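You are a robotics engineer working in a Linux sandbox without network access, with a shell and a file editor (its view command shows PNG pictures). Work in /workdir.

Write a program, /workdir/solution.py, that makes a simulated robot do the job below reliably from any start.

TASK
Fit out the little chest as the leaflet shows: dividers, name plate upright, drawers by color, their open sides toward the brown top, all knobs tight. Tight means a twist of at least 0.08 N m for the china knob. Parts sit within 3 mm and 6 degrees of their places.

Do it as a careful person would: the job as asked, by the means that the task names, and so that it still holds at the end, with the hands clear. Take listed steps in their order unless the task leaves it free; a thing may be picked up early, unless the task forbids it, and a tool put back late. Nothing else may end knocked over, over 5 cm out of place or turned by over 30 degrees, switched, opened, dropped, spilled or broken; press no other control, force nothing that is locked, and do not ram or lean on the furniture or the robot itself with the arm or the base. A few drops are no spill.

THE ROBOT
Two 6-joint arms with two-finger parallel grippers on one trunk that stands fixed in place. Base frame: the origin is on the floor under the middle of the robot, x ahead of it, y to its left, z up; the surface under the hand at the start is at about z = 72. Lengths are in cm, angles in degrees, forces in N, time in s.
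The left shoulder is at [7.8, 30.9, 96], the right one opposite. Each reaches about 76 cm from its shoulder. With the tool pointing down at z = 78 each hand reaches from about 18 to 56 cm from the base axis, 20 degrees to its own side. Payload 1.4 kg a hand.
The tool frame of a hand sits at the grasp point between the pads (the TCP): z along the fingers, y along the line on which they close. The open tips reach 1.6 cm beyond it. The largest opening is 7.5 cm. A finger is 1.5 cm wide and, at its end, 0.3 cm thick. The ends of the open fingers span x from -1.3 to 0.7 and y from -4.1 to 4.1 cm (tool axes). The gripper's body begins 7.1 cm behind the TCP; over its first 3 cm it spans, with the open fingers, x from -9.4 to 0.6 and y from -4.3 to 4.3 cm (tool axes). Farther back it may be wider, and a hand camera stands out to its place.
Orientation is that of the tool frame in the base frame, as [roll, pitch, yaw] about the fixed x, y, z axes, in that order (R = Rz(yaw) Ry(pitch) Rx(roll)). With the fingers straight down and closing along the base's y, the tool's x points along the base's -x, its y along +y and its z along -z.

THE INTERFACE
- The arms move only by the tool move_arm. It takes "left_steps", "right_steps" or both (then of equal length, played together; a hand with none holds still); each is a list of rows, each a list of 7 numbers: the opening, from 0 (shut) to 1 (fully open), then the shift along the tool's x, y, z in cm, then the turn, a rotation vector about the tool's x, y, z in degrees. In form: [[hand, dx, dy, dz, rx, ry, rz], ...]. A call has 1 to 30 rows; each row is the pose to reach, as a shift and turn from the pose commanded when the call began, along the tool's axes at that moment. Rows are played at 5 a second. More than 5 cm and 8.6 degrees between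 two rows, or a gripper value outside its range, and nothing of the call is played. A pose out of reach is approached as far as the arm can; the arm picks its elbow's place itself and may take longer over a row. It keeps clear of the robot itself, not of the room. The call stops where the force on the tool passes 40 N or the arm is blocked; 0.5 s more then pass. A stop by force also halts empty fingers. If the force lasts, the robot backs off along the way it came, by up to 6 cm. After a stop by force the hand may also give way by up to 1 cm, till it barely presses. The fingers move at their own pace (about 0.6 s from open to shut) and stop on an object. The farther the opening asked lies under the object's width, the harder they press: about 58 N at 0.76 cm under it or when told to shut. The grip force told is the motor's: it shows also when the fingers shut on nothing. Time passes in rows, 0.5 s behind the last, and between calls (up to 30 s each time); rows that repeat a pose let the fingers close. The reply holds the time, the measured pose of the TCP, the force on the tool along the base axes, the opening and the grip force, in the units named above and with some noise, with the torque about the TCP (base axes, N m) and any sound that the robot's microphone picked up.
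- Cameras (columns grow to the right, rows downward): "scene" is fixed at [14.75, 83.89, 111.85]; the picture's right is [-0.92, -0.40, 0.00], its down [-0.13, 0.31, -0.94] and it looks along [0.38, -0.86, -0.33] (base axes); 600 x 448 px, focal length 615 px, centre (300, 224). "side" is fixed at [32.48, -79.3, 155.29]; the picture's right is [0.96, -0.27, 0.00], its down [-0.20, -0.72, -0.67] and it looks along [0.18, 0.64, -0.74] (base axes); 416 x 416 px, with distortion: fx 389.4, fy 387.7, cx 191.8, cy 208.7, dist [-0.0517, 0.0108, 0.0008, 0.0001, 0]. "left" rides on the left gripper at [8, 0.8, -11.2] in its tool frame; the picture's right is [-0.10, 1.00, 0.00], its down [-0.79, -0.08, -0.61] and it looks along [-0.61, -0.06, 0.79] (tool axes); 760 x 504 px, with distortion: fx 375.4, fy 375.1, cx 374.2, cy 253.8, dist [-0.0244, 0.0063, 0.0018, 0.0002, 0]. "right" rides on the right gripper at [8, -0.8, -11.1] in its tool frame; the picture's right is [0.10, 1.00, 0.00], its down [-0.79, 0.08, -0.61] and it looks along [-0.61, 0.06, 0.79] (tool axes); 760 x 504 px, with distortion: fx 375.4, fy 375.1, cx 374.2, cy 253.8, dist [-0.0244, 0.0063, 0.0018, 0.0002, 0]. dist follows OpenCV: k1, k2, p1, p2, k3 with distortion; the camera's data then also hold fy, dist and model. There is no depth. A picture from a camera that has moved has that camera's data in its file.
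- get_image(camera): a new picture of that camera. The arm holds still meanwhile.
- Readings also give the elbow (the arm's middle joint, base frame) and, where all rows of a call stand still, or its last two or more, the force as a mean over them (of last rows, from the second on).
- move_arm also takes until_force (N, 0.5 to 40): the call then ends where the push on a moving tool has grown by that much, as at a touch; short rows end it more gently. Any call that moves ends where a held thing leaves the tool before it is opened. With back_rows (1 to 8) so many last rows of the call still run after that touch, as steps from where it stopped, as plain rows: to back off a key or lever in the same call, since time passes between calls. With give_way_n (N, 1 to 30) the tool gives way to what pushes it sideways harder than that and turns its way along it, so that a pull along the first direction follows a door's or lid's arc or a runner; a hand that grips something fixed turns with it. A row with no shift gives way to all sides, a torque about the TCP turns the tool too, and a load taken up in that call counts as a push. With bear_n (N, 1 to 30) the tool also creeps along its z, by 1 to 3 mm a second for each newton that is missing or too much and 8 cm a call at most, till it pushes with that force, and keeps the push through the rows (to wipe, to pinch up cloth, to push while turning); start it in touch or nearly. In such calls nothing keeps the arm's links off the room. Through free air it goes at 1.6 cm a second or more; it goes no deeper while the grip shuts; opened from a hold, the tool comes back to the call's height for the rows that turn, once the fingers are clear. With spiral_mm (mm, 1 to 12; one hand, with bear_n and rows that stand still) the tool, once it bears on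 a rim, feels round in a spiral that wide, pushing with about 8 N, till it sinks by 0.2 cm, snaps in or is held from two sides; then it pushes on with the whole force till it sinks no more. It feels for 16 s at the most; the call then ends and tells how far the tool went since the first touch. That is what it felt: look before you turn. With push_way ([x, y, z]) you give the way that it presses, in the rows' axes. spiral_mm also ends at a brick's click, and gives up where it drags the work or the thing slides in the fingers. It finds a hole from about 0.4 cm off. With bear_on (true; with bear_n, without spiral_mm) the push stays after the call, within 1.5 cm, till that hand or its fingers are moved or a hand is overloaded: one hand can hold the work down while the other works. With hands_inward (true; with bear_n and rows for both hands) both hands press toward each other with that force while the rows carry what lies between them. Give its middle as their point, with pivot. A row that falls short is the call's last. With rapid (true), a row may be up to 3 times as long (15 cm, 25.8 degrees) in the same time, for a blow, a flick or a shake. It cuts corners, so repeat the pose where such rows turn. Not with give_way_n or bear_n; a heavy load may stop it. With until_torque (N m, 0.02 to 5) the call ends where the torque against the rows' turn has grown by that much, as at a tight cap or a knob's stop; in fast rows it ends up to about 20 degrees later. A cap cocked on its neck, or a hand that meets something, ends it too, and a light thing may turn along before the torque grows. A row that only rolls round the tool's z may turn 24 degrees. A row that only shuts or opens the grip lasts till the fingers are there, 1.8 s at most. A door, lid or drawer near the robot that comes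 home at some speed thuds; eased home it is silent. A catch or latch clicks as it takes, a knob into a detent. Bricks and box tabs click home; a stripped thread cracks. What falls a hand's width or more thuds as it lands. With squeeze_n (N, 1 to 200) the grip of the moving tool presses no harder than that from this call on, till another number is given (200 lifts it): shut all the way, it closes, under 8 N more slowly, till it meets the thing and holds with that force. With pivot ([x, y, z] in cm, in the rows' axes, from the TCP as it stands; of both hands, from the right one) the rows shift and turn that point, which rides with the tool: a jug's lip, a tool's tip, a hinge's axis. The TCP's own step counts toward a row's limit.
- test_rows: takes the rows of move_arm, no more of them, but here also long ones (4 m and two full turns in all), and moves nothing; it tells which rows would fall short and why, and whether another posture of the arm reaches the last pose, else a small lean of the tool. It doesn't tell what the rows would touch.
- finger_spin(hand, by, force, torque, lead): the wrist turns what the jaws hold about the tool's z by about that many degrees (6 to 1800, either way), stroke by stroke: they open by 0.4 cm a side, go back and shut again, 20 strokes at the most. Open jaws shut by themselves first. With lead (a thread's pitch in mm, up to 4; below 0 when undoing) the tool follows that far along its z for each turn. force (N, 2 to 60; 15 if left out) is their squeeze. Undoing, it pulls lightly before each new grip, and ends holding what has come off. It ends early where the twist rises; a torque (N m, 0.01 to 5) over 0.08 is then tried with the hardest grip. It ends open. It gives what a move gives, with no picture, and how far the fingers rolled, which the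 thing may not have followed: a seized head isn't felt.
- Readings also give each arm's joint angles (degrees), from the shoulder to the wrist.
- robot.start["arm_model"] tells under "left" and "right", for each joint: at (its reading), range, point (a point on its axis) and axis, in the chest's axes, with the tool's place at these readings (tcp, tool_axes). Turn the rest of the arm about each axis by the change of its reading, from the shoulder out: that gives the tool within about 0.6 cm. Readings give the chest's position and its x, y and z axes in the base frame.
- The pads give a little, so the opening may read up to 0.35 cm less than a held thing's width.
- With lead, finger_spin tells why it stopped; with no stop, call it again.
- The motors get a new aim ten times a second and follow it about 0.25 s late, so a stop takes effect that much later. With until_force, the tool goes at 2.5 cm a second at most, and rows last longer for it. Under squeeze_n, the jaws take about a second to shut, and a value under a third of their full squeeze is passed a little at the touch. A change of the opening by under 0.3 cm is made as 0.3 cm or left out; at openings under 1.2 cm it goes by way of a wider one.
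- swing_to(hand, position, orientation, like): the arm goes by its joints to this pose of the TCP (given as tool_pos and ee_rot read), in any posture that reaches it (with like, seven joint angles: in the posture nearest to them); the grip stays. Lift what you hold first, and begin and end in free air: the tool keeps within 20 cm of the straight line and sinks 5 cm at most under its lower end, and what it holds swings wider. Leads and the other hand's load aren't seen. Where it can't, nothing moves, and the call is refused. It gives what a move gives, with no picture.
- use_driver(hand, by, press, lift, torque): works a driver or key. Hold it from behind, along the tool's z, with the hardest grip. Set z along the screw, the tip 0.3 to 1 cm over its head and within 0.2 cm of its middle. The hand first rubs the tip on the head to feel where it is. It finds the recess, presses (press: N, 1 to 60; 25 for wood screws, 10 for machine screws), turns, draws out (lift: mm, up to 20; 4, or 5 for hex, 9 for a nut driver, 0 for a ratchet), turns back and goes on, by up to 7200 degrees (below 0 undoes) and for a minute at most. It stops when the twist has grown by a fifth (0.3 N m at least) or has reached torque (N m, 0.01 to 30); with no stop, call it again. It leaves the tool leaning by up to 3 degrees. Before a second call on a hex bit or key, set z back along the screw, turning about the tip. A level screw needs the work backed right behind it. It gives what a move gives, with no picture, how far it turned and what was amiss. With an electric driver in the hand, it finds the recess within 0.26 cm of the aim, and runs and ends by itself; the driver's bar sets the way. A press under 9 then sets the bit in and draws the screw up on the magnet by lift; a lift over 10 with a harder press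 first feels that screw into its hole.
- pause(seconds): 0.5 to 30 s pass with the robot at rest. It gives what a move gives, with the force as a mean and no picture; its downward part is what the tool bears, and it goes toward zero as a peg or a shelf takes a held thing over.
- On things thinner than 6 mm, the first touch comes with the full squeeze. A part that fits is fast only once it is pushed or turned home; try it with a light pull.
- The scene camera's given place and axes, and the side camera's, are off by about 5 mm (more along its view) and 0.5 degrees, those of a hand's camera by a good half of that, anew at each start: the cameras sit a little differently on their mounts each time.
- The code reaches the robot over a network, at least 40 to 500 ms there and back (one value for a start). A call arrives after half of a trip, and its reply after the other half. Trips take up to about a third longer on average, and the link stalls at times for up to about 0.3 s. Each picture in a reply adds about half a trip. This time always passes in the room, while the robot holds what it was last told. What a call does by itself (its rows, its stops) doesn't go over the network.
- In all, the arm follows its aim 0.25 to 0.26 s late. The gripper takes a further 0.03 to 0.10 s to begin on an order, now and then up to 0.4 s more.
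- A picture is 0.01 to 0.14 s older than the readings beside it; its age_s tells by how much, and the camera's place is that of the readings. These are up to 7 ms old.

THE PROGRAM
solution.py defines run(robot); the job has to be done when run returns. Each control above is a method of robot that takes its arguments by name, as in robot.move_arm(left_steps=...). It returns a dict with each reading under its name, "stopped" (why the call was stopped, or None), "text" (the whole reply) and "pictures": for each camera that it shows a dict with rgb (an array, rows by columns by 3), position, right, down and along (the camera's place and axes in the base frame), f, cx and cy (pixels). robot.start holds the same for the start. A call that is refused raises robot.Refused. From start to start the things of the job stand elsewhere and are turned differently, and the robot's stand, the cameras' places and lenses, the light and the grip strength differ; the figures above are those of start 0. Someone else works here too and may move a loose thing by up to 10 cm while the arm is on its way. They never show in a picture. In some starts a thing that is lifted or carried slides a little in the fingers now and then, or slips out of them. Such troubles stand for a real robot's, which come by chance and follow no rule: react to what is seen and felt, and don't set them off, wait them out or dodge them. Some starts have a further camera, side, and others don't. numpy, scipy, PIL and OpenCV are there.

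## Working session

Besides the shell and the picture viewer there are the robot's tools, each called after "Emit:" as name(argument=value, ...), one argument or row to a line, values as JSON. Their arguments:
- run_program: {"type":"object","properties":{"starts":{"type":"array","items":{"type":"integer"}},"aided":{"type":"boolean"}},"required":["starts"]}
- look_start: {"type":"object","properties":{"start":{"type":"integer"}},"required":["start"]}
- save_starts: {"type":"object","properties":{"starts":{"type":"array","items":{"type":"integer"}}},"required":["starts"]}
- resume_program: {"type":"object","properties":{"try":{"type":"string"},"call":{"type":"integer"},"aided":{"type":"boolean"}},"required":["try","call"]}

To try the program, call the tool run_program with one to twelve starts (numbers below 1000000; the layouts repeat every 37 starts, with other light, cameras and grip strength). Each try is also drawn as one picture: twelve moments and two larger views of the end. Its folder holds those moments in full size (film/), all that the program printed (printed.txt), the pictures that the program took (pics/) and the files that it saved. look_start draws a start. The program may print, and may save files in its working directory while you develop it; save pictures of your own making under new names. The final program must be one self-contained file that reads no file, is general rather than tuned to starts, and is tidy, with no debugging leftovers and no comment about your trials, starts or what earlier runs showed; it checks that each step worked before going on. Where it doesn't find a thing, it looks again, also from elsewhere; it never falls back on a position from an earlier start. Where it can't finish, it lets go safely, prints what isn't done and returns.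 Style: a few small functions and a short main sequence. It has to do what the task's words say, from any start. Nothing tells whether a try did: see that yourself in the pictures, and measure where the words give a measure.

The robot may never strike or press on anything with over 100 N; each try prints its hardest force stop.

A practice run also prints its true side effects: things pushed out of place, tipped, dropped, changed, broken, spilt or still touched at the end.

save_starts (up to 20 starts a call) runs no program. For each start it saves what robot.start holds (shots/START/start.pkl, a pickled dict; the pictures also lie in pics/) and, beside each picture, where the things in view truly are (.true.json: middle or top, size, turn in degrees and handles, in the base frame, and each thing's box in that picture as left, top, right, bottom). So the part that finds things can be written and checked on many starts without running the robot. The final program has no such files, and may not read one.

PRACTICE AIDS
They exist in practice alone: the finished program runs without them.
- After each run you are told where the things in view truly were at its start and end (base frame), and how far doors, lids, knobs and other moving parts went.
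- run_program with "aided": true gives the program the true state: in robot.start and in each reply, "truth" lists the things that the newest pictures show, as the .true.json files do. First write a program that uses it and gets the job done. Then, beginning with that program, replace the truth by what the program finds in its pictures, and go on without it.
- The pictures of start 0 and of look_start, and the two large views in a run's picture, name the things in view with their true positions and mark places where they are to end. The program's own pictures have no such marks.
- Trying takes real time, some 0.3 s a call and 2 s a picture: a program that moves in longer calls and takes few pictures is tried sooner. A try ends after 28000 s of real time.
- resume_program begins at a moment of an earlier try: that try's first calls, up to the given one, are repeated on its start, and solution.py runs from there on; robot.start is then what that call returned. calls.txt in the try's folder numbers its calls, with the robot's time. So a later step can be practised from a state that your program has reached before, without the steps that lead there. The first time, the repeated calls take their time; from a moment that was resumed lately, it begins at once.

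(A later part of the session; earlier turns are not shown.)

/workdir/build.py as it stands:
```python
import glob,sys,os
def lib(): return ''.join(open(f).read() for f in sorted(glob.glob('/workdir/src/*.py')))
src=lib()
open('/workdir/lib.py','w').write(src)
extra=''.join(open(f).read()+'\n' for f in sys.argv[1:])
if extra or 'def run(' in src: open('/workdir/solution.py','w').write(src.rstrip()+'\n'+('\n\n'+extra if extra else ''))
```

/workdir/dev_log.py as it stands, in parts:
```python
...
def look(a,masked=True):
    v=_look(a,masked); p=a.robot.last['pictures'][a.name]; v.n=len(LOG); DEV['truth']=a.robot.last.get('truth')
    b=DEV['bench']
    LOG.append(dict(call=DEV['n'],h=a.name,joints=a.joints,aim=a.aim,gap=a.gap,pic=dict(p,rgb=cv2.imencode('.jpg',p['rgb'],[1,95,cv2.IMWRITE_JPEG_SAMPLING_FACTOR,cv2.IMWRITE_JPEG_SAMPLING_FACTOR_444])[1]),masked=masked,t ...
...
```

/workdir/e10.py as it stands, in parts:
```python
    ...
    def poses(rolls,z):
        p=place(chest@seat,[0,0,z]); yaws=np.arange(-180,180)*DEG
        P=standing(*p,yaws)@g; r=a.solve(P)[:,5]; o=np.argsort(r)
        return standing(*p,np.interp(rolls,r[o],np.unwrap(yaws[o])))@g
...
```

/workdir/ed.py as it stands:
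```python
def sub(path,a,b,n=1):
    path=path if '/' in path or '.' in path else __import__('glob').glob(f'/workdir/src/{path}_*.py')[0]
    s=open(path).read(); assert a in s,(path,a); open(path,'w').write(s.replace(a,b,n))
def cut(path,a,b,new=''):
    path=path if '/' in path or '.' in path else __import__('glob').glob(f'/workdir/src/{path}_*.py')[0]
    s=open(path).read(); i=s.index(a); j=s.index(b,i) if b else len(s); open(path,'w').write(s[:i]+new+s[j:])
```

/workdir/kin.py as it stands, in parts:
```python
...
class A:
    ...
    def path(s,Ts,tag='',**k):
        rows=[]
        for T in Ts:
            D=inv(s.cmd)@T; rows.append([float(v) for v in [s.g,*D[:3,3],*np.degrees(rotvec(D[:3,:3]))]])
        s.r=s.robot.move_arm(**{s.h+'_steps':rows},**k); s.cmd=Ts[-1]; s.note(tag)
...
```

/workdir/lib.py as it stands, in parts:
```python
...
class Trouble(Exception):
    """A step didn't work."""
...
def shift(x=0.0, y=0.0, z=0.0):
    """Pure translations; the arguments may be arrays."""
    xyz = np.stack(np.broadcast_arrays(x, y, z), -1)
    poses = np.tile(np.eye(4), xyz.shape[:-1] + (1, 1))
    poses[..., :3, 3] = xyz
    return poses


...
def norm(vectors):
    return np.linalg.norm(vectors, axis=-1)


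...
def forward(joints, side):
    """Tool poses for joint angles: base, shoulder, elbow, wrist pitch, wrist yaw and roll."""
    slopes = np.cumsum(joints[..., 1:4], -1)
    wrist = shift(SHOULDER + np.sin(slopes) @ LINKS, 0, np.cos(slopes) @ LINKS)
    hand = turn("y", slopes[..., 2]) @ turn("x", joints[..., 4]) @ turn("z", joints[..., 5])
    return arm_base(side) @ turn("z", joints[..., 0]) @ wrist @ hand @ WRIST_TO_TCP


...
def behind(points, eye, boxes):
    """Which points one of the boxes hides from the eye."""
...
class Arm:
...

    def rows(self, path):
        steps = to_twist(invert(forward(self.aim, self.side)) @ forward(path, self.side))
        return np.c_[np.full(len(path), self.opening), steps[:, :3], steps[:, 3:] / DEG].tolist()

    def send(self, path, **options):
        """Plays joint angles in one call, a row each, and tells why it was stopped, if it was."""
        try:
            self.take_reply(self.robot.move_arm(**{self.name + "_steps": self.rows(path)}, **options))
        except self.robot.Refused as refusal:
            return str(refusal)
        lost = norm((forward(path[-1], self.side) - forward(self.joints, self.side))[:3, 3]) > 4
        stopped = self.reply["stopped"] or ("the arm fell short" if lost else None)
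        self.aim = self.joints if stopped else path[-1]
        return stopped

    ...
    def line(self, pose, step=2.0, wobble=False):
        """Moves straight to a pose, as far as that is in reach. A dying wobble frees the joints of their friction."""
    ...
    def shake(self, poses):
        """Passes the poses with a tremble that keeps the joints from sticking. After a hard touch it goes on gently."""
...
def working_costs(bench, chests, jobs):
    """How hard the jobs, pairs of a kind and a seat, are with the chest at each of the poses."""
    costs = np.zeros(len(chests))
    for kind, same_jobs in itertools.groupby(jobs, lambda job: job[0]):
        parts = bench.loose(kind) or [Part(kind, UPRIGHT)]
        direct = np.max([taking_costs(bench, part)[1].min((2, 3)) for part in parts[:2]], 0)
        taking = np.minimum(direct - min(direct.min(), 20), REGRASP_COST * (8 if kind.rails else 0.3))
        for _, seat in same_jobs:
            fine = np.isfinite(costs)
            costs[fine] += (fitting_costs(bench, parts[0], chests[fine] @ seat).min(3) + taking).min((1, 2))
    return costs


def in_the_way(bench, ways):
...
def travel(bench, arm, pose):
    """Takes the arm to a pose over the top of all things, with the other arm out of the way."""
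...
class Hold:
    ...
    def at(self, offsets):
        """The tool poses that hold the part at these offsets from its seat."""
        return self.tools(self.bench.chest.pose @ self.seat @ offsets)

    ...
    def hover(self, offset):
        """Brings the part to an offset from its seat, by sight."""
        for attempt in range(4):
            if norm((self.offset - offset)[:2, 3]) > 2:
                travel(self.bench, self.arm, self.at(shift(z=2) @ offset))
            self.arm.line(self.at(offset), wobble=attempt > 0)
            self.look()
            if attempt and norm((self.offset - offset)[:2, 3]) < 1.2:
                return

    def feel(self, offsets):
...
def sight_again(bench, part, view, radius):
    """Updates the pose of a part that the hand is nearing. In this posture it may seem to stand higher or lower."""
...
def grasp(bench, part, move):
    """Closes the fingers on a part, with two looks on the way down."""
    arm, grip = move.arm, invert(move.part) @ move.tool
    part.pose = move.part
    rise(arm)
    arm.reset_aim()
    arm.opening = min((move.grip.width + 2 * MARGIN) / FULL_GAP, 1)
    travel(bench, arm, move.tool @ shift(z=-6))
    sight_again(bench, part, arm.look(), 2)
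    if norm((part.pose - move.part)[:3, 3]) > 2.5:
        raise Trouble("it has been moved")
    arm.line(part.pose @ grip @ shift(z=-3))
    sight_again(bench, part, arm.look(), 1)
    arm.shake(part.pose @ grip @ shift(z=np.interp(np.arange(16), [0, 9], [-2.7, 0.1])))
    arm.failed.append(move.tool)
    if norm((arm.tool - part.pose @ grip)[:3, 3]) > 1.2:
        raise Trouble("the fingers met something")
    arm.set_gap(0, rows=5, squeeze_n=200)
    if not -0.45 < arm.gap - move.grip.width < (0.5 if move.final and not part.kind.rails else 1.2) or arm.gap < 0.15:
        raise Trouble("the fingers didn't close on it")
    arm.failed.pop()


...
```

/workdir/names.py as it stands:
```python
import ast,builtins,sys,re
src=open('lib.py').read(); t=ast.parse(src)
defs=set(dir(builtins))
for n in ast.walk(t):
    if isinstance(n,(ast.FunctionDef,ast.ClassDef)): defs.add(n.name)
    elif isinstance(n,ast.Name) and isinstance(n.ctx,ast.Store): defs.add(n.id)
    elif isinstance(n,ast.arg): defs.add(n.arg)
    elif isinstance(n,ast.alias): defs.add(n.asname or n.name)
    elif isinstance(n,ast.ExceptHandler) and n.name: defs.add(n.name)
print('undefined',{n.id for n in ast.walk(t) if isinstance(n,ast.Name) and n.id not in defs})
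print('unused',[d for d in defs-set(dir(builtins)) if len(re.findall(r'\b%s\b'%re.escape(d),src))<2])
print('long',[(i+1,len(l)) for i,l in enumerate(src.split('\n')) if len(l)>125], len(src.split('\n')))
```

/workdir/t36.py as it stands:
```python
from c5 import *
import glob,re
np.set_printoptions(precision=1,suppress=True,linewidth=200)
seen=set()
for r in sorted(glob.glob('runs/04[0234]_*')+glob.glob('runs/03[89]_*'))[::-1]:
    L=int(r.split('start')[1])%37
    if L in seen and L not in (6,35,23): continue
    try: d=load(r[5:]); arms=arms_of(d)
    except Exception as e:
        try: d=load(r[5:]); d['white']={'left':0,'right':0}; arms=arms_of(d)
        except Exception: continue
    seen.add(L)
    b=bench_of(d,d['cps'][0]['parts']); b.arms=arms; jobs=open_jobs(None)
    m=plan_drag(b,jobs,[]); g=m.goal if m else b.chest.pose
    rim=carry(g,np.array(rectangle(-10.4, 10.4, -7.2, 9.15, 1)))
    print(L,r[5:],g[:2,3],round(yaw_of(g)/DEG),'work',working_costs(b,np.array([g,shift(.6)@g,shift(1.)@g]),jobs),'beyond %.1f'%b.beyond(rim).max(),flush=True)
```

```bash
cat /tmp/bash_jobs.1000/9c6dbf982230/stdout /tmp/bash_jobs.1000/9c6dbf982230/stderr | tail -80
```

```text
0 042_start148 [42.9 -9.3] 27 work [10.2 10.7 11.3] beyond 8.0
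1 043_start186 [33.7  9.3] -90 work [11.7 13.1 13.5] beyond 0.2
2 042_start150 [36.9  3.4] -178 work [11.4 12.  12.5] beyond 6.6
3 043_start188 [41.4 10. ] -174 work [22.2 23.  25.4] beyond 7.2
4 044_start189 [36.4 14. ] 109 work [21.2 20.7 20.7] beyond -2.9
5 044_start190 [38.9  4.3] -7 work [ 7.9 10.1 10.5] beyond -0.4
6 042_start154 [46.4  4.7] 84 work [24.2  inf  inf] beyond 6.8
6 044_start191 [46.4  4.8] 84 work [25.3  inf  inf] beyond 6.6
7 044_start192 [36.3  5.9] 106 work [6.3 6.8 7.4] beyond 2.9
8 040_start119 [41.1  1.2] -69 work [14.7 15.4 15.6] beyond 7.9
9 040_start120 [42.9  9.8] 172 work [13.9 14.9 16. ] beyond 6.2
10 044_start195 [40.6  1. ] -95 work [ 9.3 10.8 12.5] beyond 0.2
11 044_start196 [34.5  5.8] -36 work [5.7 5.7 6.1] beyond 0.6
12 044_start197 [36.7  8.7] 29 work [7.  8.  8.2] beyond -1.8
13 044_start198 [36.8 -0.2] -160 work [5.7 6.7 7.2] beyond 6.9
14 042_start162 [35.7  8.2] -3 work [12.  12.2 12.2] beyond 7.4
15 039_start89 [38.1 -0.1] 31 work [5.7 6.5 7.2] beyond 7.4
16 040_start127 [36.4 -4. ] -114 work [5.9 6.1 6.3] beyond 7.6
17 040_start128 [32.2  2.1] -92 work [2.2 2.  2.1] beyond 2.2
18 040_start129 [39.1  7.2] -88 work [16.  16.3 16.8] beyond 7.2
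19 043_start167 [34.9 11. ] 90 work [11.5 12.1 12.8] beyond 7.0
20 043_start168 [43.3  4.3] -84 work [25.2 27.2 28.9] beyond 6.8
21 040_start132 [40.2  2.3] -93 work [10.9 12.1 12.5] beyond 4.9
22 043_start170 [36.5 10.9] -172 work [10.6 11.7 13. ] beyond 7.4
23 040_start134 [40.5  6.6] 85 work [15.3 16.  16.9] beyond 7.5
23 043_start171 [42.6  4.7] 10 work [19.8 23.3  inf] beyond 7.4
23 044_start208 [42.5  8.6] -5 work [24.6 25.2 25.8] beyond 6.4
26 038_start100 [35.5  6.4] 6 work [14.6 14.5 14.8] beyond -3.2
28 043_start176 [34.9  2.1] -81 work [7.7 8.2 8.7] beyond 6.6
30 043_start178 [35.1  1.6] -12 work [2.5 2.6 2.8] beyond 3.3
32 038_start106 [38.1 -0. ] 172 work [10.5 11.1 11.3] beyond 6.3
33 043_start181 [36.1  6.5] 158 work [12.1 12.1 12.2] beyond 7.6
34 038_start108 [37.6  4.7] 79 work [7.6 7.9 8.4] beyond 6.0
35 038_start109 [41.7 10.4] 172 work [12.7 13.2 13.7] beyond 7.4
35 043_start183 [41.7 10.5] 172 work [12.  12.4 13. ] beyond 7.2
35 044_start220 [41.7  6.5] 96 work [15.  16.6 18.4] beyond 6.1
10,11c10,11
< 8 040_start119 [41.1  1.2] -69 work [14.7 15.4 15.6] beyond 7.9
< 9 040_start120 [42.9  9.8] 172 work [13.9 14.9 16. ] beyond 6.2
---
> 8 040_start119 [39.1 -2.8] -84 work [12.7 13.1 13.5] beyond 7.7
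> 9 040_start120 [40.9  7.8] -173 work [10.8 11.  11.4] beyond 7.8
25,26c25,26
< 23 040_start134 [40.5  6.6] 85 work [15.3 16.  16.9] beyond 7.5
< 23 043_start171 [42.6  4.7] 10 work [19.8 23.3  inf] beyond 7.4
---
> 23 040_start134 [42.5  4.6] 10 work [19.8 23.5  inf] beyond 7.7
> 23 043_start171 [40.6  2.7] -5 work [13.9 19.  22.7] beyond 8.0
31c31
< 32 038_start106 [38.1 -0. ] 172 work [10.5 11.1 11.3] beyond 6.3
---
> 32 038_start106 [38.1 -0. ] 157 work [7.7 8.3 9. ] beyond 8.0
```

```bash
cd /workdir && python - <<'E'
from ed import *
sub('70','''    """How hard the jobs, pairs of a kind and a seat, are with the chest at each of the poses."""
    costs = np.zeros(len(chests))
''','''    """How hard the jobs, pairs of a kind and a seat, are with the chest at each of the poses.
    It costs more where a little push would take a seat out of reach."""
    chests = np.vstack([chests, shift(1.2) @ chests])
    costs = np.zeros(len(chests))
''')
sub('70','''+ taking).min((1, 2))
    return costs
''','''+ taking).min((1, 2))
    there, pushed = costs.reshape(2, -1)
    return there + 15 * np.isinf(pushed)
''')
sub('80','''    sight_again(bench, part, arm.look(), 1)
    arm.shake(part.pose @ grip @ shift(z=np.interp(np.arange(16), [0, 9], [-2.7, 0.1])))
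    arm.failed.append(move.tool)
    if norm(''','''    sight_again(bench, part, arm.look(), 1)
    if arm.behind(arm.aim) < 1.8:
        arm.shake(part.pose @ grip @ shift(z=np.interp(np.arange(16), [0, 9], [-2.7, 0.1])))
    arm.failed.append(move.tool)
    if norm(''')
sub('30','''        lost = norm((forward(path[-1], self.side) - forward(self.joints, self.side))[:3, 3]) > 4
        stopped = self.reply["stopped"] or ("the arm fell short" if lost else None)
''','''        stopped = self.reply["stopped"] or ("the arm fell short" if self.behind(path[-1]) > 4 else None)
''')
sub('30','''    def rows(self, path):''','''    def behind(self, joints):
        """How far the tool is from its place at these joint angles."""
        return norm((forward(joints, self.side) - forward(self.joints, self.side))[:3, 3])

    def rows(self, path):''')
E
python build.py dev_log.py; python names.py; timeout 560 python t36.py | sort -n > /tmp/b.txt;  diff <(cut -d'w' -f1 /tmp/a.txt) <(cut -d'w' -f1 /tmp/b.txt); grep -E '^(6|23|20|3) ' /tmp/b.txt
```

```text
undefined set()
unused ['run']
long [] 2207
7,8c7,8
< 6 042_start154 [46.4  4.7] 84 
< 6 044_start191 [46.4  4.8] 84 
---
> 6 042_start154 [44.4  4.7] 84 
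> 6 044_start191 [44.4  4.8] 84 
10,11c10,11
< 8 040_start119 [41.1  1.2] -69 
< 9 040_start120 [42.9  9.8] 172 
---
> 8 040_start119 [39.1 -2.8] -84 
> 9 040_start120 [40.9  7.8] -173 
26c26
< 23 043_start171 [42.6  4.7] 10 
---
> 23 043_start171 [40.6  4.7] -5 
31c31
< 32 038_start106 [38.1 -0. ] 172 
---
> 32 038_start106 [38.1 -0. ] 157 
3 043_start188 [41.4 10. ] -174 work [22.2 23.  25.4] beyond 7.2
6 042_start154 [44.4  4.7] 84 work [17.6 18.6 19.6] beyond 8.8
6 044_start191 [44.4  4.8] 84 work [19.2 20.1 21.1] beyond 8.6
20 043_start168 [43.3  4.3] -84 work [25.2 42.2 43.9] beyond 6.8
23 040_start134 [40.5  6.6] 85 work [15.3 16.  16.9] beyond 7.5
23 043_start171 [40.6  4.7] -5 work [15.3 15.9 16.4] beyond 8.1
23 044_start208 [42.5  8.6] -5 work [24.6 25.2 25.8] beyond 6.4
```

```bash
cd /workdir && python - <<'E'
from ed import *
sub('80','''        for attempt in range(4):
            if norm((self.offset - offset)[:2, 3]) > 2:
                travel(self.bench, self.arm, self.at(shift(z=2) @ offset))
            self.arm.line(self.at(offset), wobble=attempt > 0)
            self.look()
            if attempt and norm((self.offset - offset)[:2, 3]) < 1.2:
                return
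''','''        for near_enough in (0, 1.2, 1.2, 3):
            if norm((self.offset - offset)[:2, 3]) > 2:
                travel(self.bench, self.arm, self.at(shift(z=2) @ offset))
            self.arm.line(self.at(offset), wobble=near_enough > 0)
            self.look()
            if norm((self.offset - offset)[:2, 3]) < near_enough:
                return
        raise Trouble("the hand can't bring it over its seat")
''')
E
sed -n 120,170p runs/044_start191/log.txt | cut -c1-170; echo; sed -n 105,125p runs/044_start197/log.txt | cut -c1-170; echo; sed -n 128,140p runs/044_start198/log.txt | cut -c1-170; sed -n 30,52p runs/044_start190/log.txt | cut -c1-170
```

```text
355/688s  close q0.83 vote 2.0 pics [107, 108]
355/688s LOCATE green drawer [46.3 36.8 75.5] l0 y170 
355/688s  plan left w5.7 slant0 lean0 roll-62 room32 -> SEAT [45.  10.6] l0
360/694s   sight #109 [ 0.03 -0.06 -0.08] paint 1.00
362/696s   sight #110 [-0.03 -0.02  0.12] paint 1.00
364/702s   grasped [ 0.03  0.08  0.02 -0.01 -0.08 -0.12] gap 5.62
367/704s   held #111 q[0.77] [ 0.1  0.  -0.3 -0.9 -1.3 -0.3] gap 5.62
371/710s    #112 off [ 0.23 -0.31  6.84 -0.92 -0.01  0.54] cq0.74 [-0.3  0.1 -0.4] q[0.86] [ 0.1 -0.  -0.3 -0.3 -0.8 -0. ] 
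373/715s    #113 off [-0.17  0.17  5.77  0.28  0.16 -0.35] cq0.73 [ 0.3 -0.   0.4] q[0.83] [ 0.1  0.  -0.3 -0.3 -0.7 -0. ] 
375/721s    #114 off [0.04 0.06 3.16 0.12 0.2  0.05] cq0.72 [-0.1  0.  -0.1]  
376/724s   let go tz 0.01 [-0.2, 0.1, 1.6]
379/727s   HEIGHT #115 green drawer 0.54 
383/732s   HEIGHT #116 green drawer 1.94 
383/732s !! PRESS green drawer 1.94
392/748s   HEIGHT #117 green drawer 0.24 
392/748s CP 8 pink drawer
399/759s  close q0.81 vote 2.0 pics [118, 119]
399/759s LOCATE pink drawer [66.1 22.  75.3] l18 y-101 
399/759s  plan left w5.7 slant45 lean0 roll13 room25 -> stand [50.5 31. ] l0
404/769s   sight #120 [ 0.26 -0.05 -0.02] paint 1.00
406/771s   sight #121 [0.13 0.38 0.02] paint 1.00
408/777s   grasped [-0.15 -0.09 -0.11  0.22  0.05  0.01] gap 5.64
411/780s   held #122 q[0.58 0.7 ] [ 0.1  0.   0.1 -0.  -0.1  0. ] gap 5.64
416/790s   let go tz 0.03 [3.6, 1.2, -2.2]
426/802s  close q0.77 vote 2.1 pics [124, 125]
426/802s LOCATE pink drawer [50.2 31.1 75.5] l0 y-119 
426/802s  plan left w4.9 slant22 lean0 roll-58 room34 -> SEAT [48.6 -2.1] l0
431/809s   sight #126 [-0.05  0.11  0.16] paint 0.97
433/811s   sight #127 [ 0.    0.27 -0.  ] paint 0.97
435/817s   grasped [-0.06 -0.26 -0.11  0.33 -0.15  0.01] gap 4.82
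438/819s   held #128 q[0.67 0.81] [ 0.2  0.  -0.2 -0.9 -0.8  0.2] gap 4.82
443/829s    #129 off [ 0.53  0.02  5.22  1.13 -0.64  0.64] cq0.74 [-0.3 -0.2  0. ] q[0.7] [ 0.2 -0.  -0.2 -0.7 -0.9  0.2] 
445/835s    #130 off [-0.11  0.16  5.77  0.08 -2.47  0.1 ] cq0.74 [0.2 0.  0.1] q[0.75] [ 0.1  0.  -0.2 -0.9  1.5  0.1] 
447/840s    #131 off [-0.2  -0.15  4.28 -0.39  0.52  0.32] cq0.77 [ 0.   0.1 -0.1]  
450/843s    #132 off [0.09 0.45 4.81 0.6  0.49 0.17] cq0.75 [-0.1 -0.   0. ] q[0.76] [ 0.1  0.  -0.2 -1.   0.9  0. ] 
452/848s    #133 off [-0.03 -0.21  6.21 -0.01  0.27 -0.16] cq0.76 [-0.   0.  -0.1] q[0.75] [ 0.1  0.  -0.2 -0.9  0.8  0.2] 
454/854s    #134 off [ 0.16  0.15  4.41 -0.32  0.01  0.62] cq0.72 [-0.   0.  -0.1]  
457/856s    #135 off [ 0.06 -0.15  6.12 -0.55  0.26  0.45] cq0.74 [-0. -0.  0.] q[0.75] [ 0.1 -0.  -0.2 -0.8  1.   0.3] 
459/862s    #136 off [-0.05  0.37  5.42  0.22 -0.15 -0.13] cq0.75 [ 0.1 -0.1  0.3] q[0.75] [ 0.1 -0.  -0.2 -0.9  1.   0.2] 
461/867s    #137 off [-0.18 -0.18  4.31 -0.9   0.91  0.24] cq0.74 [ 0.  -0.  -0.1]  
464/870s    #138 off [-0.19 -0.44  6.77 -0.86  0.97  0.12] cq0.72 [-0.  0. -0.] q[0.72] [ 0.1  0.  -0.2 -0.7  0.9  0.3] 
466/875s    #139 off [ 0.06  0.17  5.66  0.41 -0.37  0.15] cq0.77 [-0.  -0.1  0.2] q[0.77] [ 0.1  0.  -0.2 -0.8  1.   0.2] 
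468/880s    #140 off [-0.34 -0.18  4.31 -0.82  0.7   0.23] cq0.73 [ 0.1  0.1 -0.1]  
471/883s    #141 off [-0.24 -0.    5.87 -0.03  0.86  0.06] cq0.75 [ 0.1 -0.1  0.2] q[0.74] [ 0.1  0.  -0.2 -0.7  0.7  0.2] 
473/888s    #142 off [ 0.46 -0.38  5.29 -0.27 -0.13  0.55] cq0.69 [-0.3  0.1 -0.3] q[0.73] [ 0.1 -0.  -0.2 -0.8  0.7  0.1] 
475/894s    #143 off [ 0.14 -0.4   4.4  -1.29  0.64 -0.03] cq0.76 [0.1 0.1 0.1]  
478/897s    #144 off [ 0.14 -0.12  6.12 -0.49  0.34  0.02] cq0.75 [-0.1 -0.  -0.1] q[0.74] [ 0.1 -0.  -0.2 -0.7  0.8  0.2] 
480/902s    #145 off [-0.08  0.25  5.52  0.14 -0.2  -0.05] cq0.73 [ 0.  -0.1  0.1] q[0.76] [ 0.1  0.  -0.2 -0.8  0.8  0.2] 
482/907s    #146 off [-0.16  0.3   4.46 -1.01  0.41  0.18] cq0.71 [ 0.1  0.1 -0.1]  
483/909s !! pink drawer: it doesn't go in
491/921s   let go tz 0.04 [5.3, 1.7, 2.2]

312/746s   let go tz -0.03 [-0.4, 0.4, 0.3]
322/764s  close q0.61 vote 4.0 pics [96, 97]
322/764s LOCATE yellow drawer [36.4 37.1 75.3] l86 y179 
322/764s  plan left w5.7 slant45 lean0 roll-38 room26 -> stand [33. 24.] l0
327/775s   sight #98 [0.09 0.04 0.24] paint 0.53
329/777s   sight #99 [-0.05  0.03  0.09] paint 0.59
330/783s !! yellow drawer: the fingers met something
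338/794s CP 7 green drawer
346/809s  close q0.87 vote 2.0 pics [101, 102]
346/809s LOCATE green drawer [26.3 58.  75.2] l14 y65 
346/809s  plan left w5.7 slant0 lean0 roll80 room30 -> SEAT [40.6 14.1] l0
351/818s   sight #103 [-0.19 -0.11  0.08] paint 1.00
353/821s   sight #104 [0.05 0.06 0.08] paint 1.00
355/829s   grasped [ 0.02 -0.08  0.06  0.23 -0.15 -0.06] gap 5.63
358/832s   held #105 q[0.85] [-0.1  0.  -0.2 -0.1  0.8  0.1] gap 5.63
362/839s    #106 off [-0.07 -0.43  6.54 -1.45 -0.41 -0.34] cq0.93 [-0.   0.1 -0.1] q[0.87] [-0.1 -0.  -0.1 -0.2  0.4  0.2] 
364/845s    #107 off [-0.01  0.13  5.65  0.48  0.21  0.14] cq0.86 [-0.   0.   0.1] q[0.79] [-0.1 -0.  -0.1 -0.4  0.6  0.1] 
366/852s    #108 off [-0.07  0.21  4.33  0.25  0.04  0.01] cq0.92 [ 0.  -0.1 -0. ]  
369/856s    #109 off [-0.16  0.5   5.15  1.67  0.32  0.08] cq0.89 [-0.   0.1 -0. ] q[0.87] [-0.   0.  -0.2 -0.5  1.2  0.1] 
371/862s    #110 off [-0.18  0.1   5.73 -0.17  0.64 -0.3 ] cq0.88 [ 0.  -0.   0.1] q[0.83] [-0.1 -0.  -0.1 -0.2  0.6  0.2] 
373/869s    #111 off [ 0.21  0.02  4.36  0.29 -0.44  0.12] cq0.85 [-0.  -0.1 -0.1]  

371/708s    #112 off [-0.11  0.09  3.71  0.11  0.22  0.31] cq0.92 [ 0.1  0.1 -0.1]  
372/712s   let go tz -0.05 [4.4, -2.1, 1.1]
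375/715s   HEIGHT #113 pink drawer 0.2 
375/715s CP 9 teal drawer
383/724s  close q0.40 vote 2.0 pics [114, 115]
383/724s !! SEARCH teal drawer
409/774s  close q0.88 vote 2.0 pics [121, 122]
409/774s LOCATE teal drawer [46.6 31.7 75.5] l0 y97 
409/774s  plan left w4.9 slant0 lean0 roll79 room34 -> SEAT [35.5  2.3] l0
415/785s   sight #123 [ 0.02 -0.07  0.25] paint 0.96
417/787s   sight #124 [-0.02  0.03 -0.02] paint 0.96
419/794s   grasped [-0.    0.13 -0.07 -0.28 -0.11  0.01] gap 4.78
422/796s   held #125 q[0.86] [ 0.1 -0.   0.   0.1  1.  -0. ] gap 4.78
134/305s LOCATE short divider [ 43.2 -25.3  75.1] l0 y0 
134/305s  plan right w0.5 slant0 lean0 roll4 room38 -> SEAT [36.2  4.5] l0
139/312s   sight #48 [ 0.02  0.07 -0.01] paint 0.98
141/315s   sight #49 [-0.03  0.    0.14] paint 0.97
143/322s   grasped [-0.08  0.02  0.03  0.1  -0.31  0.1 ] gap 0.42
146/325s   held #50 q[0.86] [-0.   0.   0.2 -0.1  0.2  0. ] gap 0.42
149/330s   SIDE #51 [np.float64(0.62)] [-0.12 -0.04  0.07 -0.    0.36 -0.31]
154/347s    #52 off [ 0.2  -0.4   7.47 -1.26 -8.35 -0.76] cq0.90 [-0.1 -0.   0.2] q[0.84] [-0.  -0.   0.1  0.1  0.2  0. ] 
156/353s    #53 off [-0.01  0.27  6.69  0.24 -7.91  0.16] cq0.88 [ 0.2 -0.1 -0.2] q[0.71] [ 0.  -0.   0.1 -0.   0.2 -0. ] 
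158/359s    #54 off [ 0.17 -0.01  4.43  0.1  -8.68  0.01] cq0.91 [ 0.  -0.  -0.1]  
160/365s    #55 off [ 0.01  0.01  3.55  0.17  1.53 -0.68] cq0.89 [-0.3 -0.1  0.4]  
161/369s    sink [ 0.11 -0.19  2.53 -0.4  -0.18 -0.27] 
162/372s    sink [ 0.15 -0.12  2.15 -0.39 -0.48 -0.06] 
163/374s    sink [ 0.14 -0.12  2.13 -0.48 -0.48 -0.15] 
164/377s    sink [ 0.14 -0.1   2.11 -0.49 -0.29 -0.17] 
165/380s    sink [ 0.13 -0.11  2.12 -0.39 -0.28 -0.17] 
165/380s   let go tz 0.04 [-1.2, -1.4, 5.1]
168/383s   HEIGHT #56 short divider 2.85 
172/389s   HEIGHT #57 short divider 2.23 
172/389s !! PRESS short divider 2.23
181/406s   HEIGHT #58 short divider 0.24 
181/406s CP 3 short divider
189/420s  close q0.94 vote inf pics [59, 60]
```

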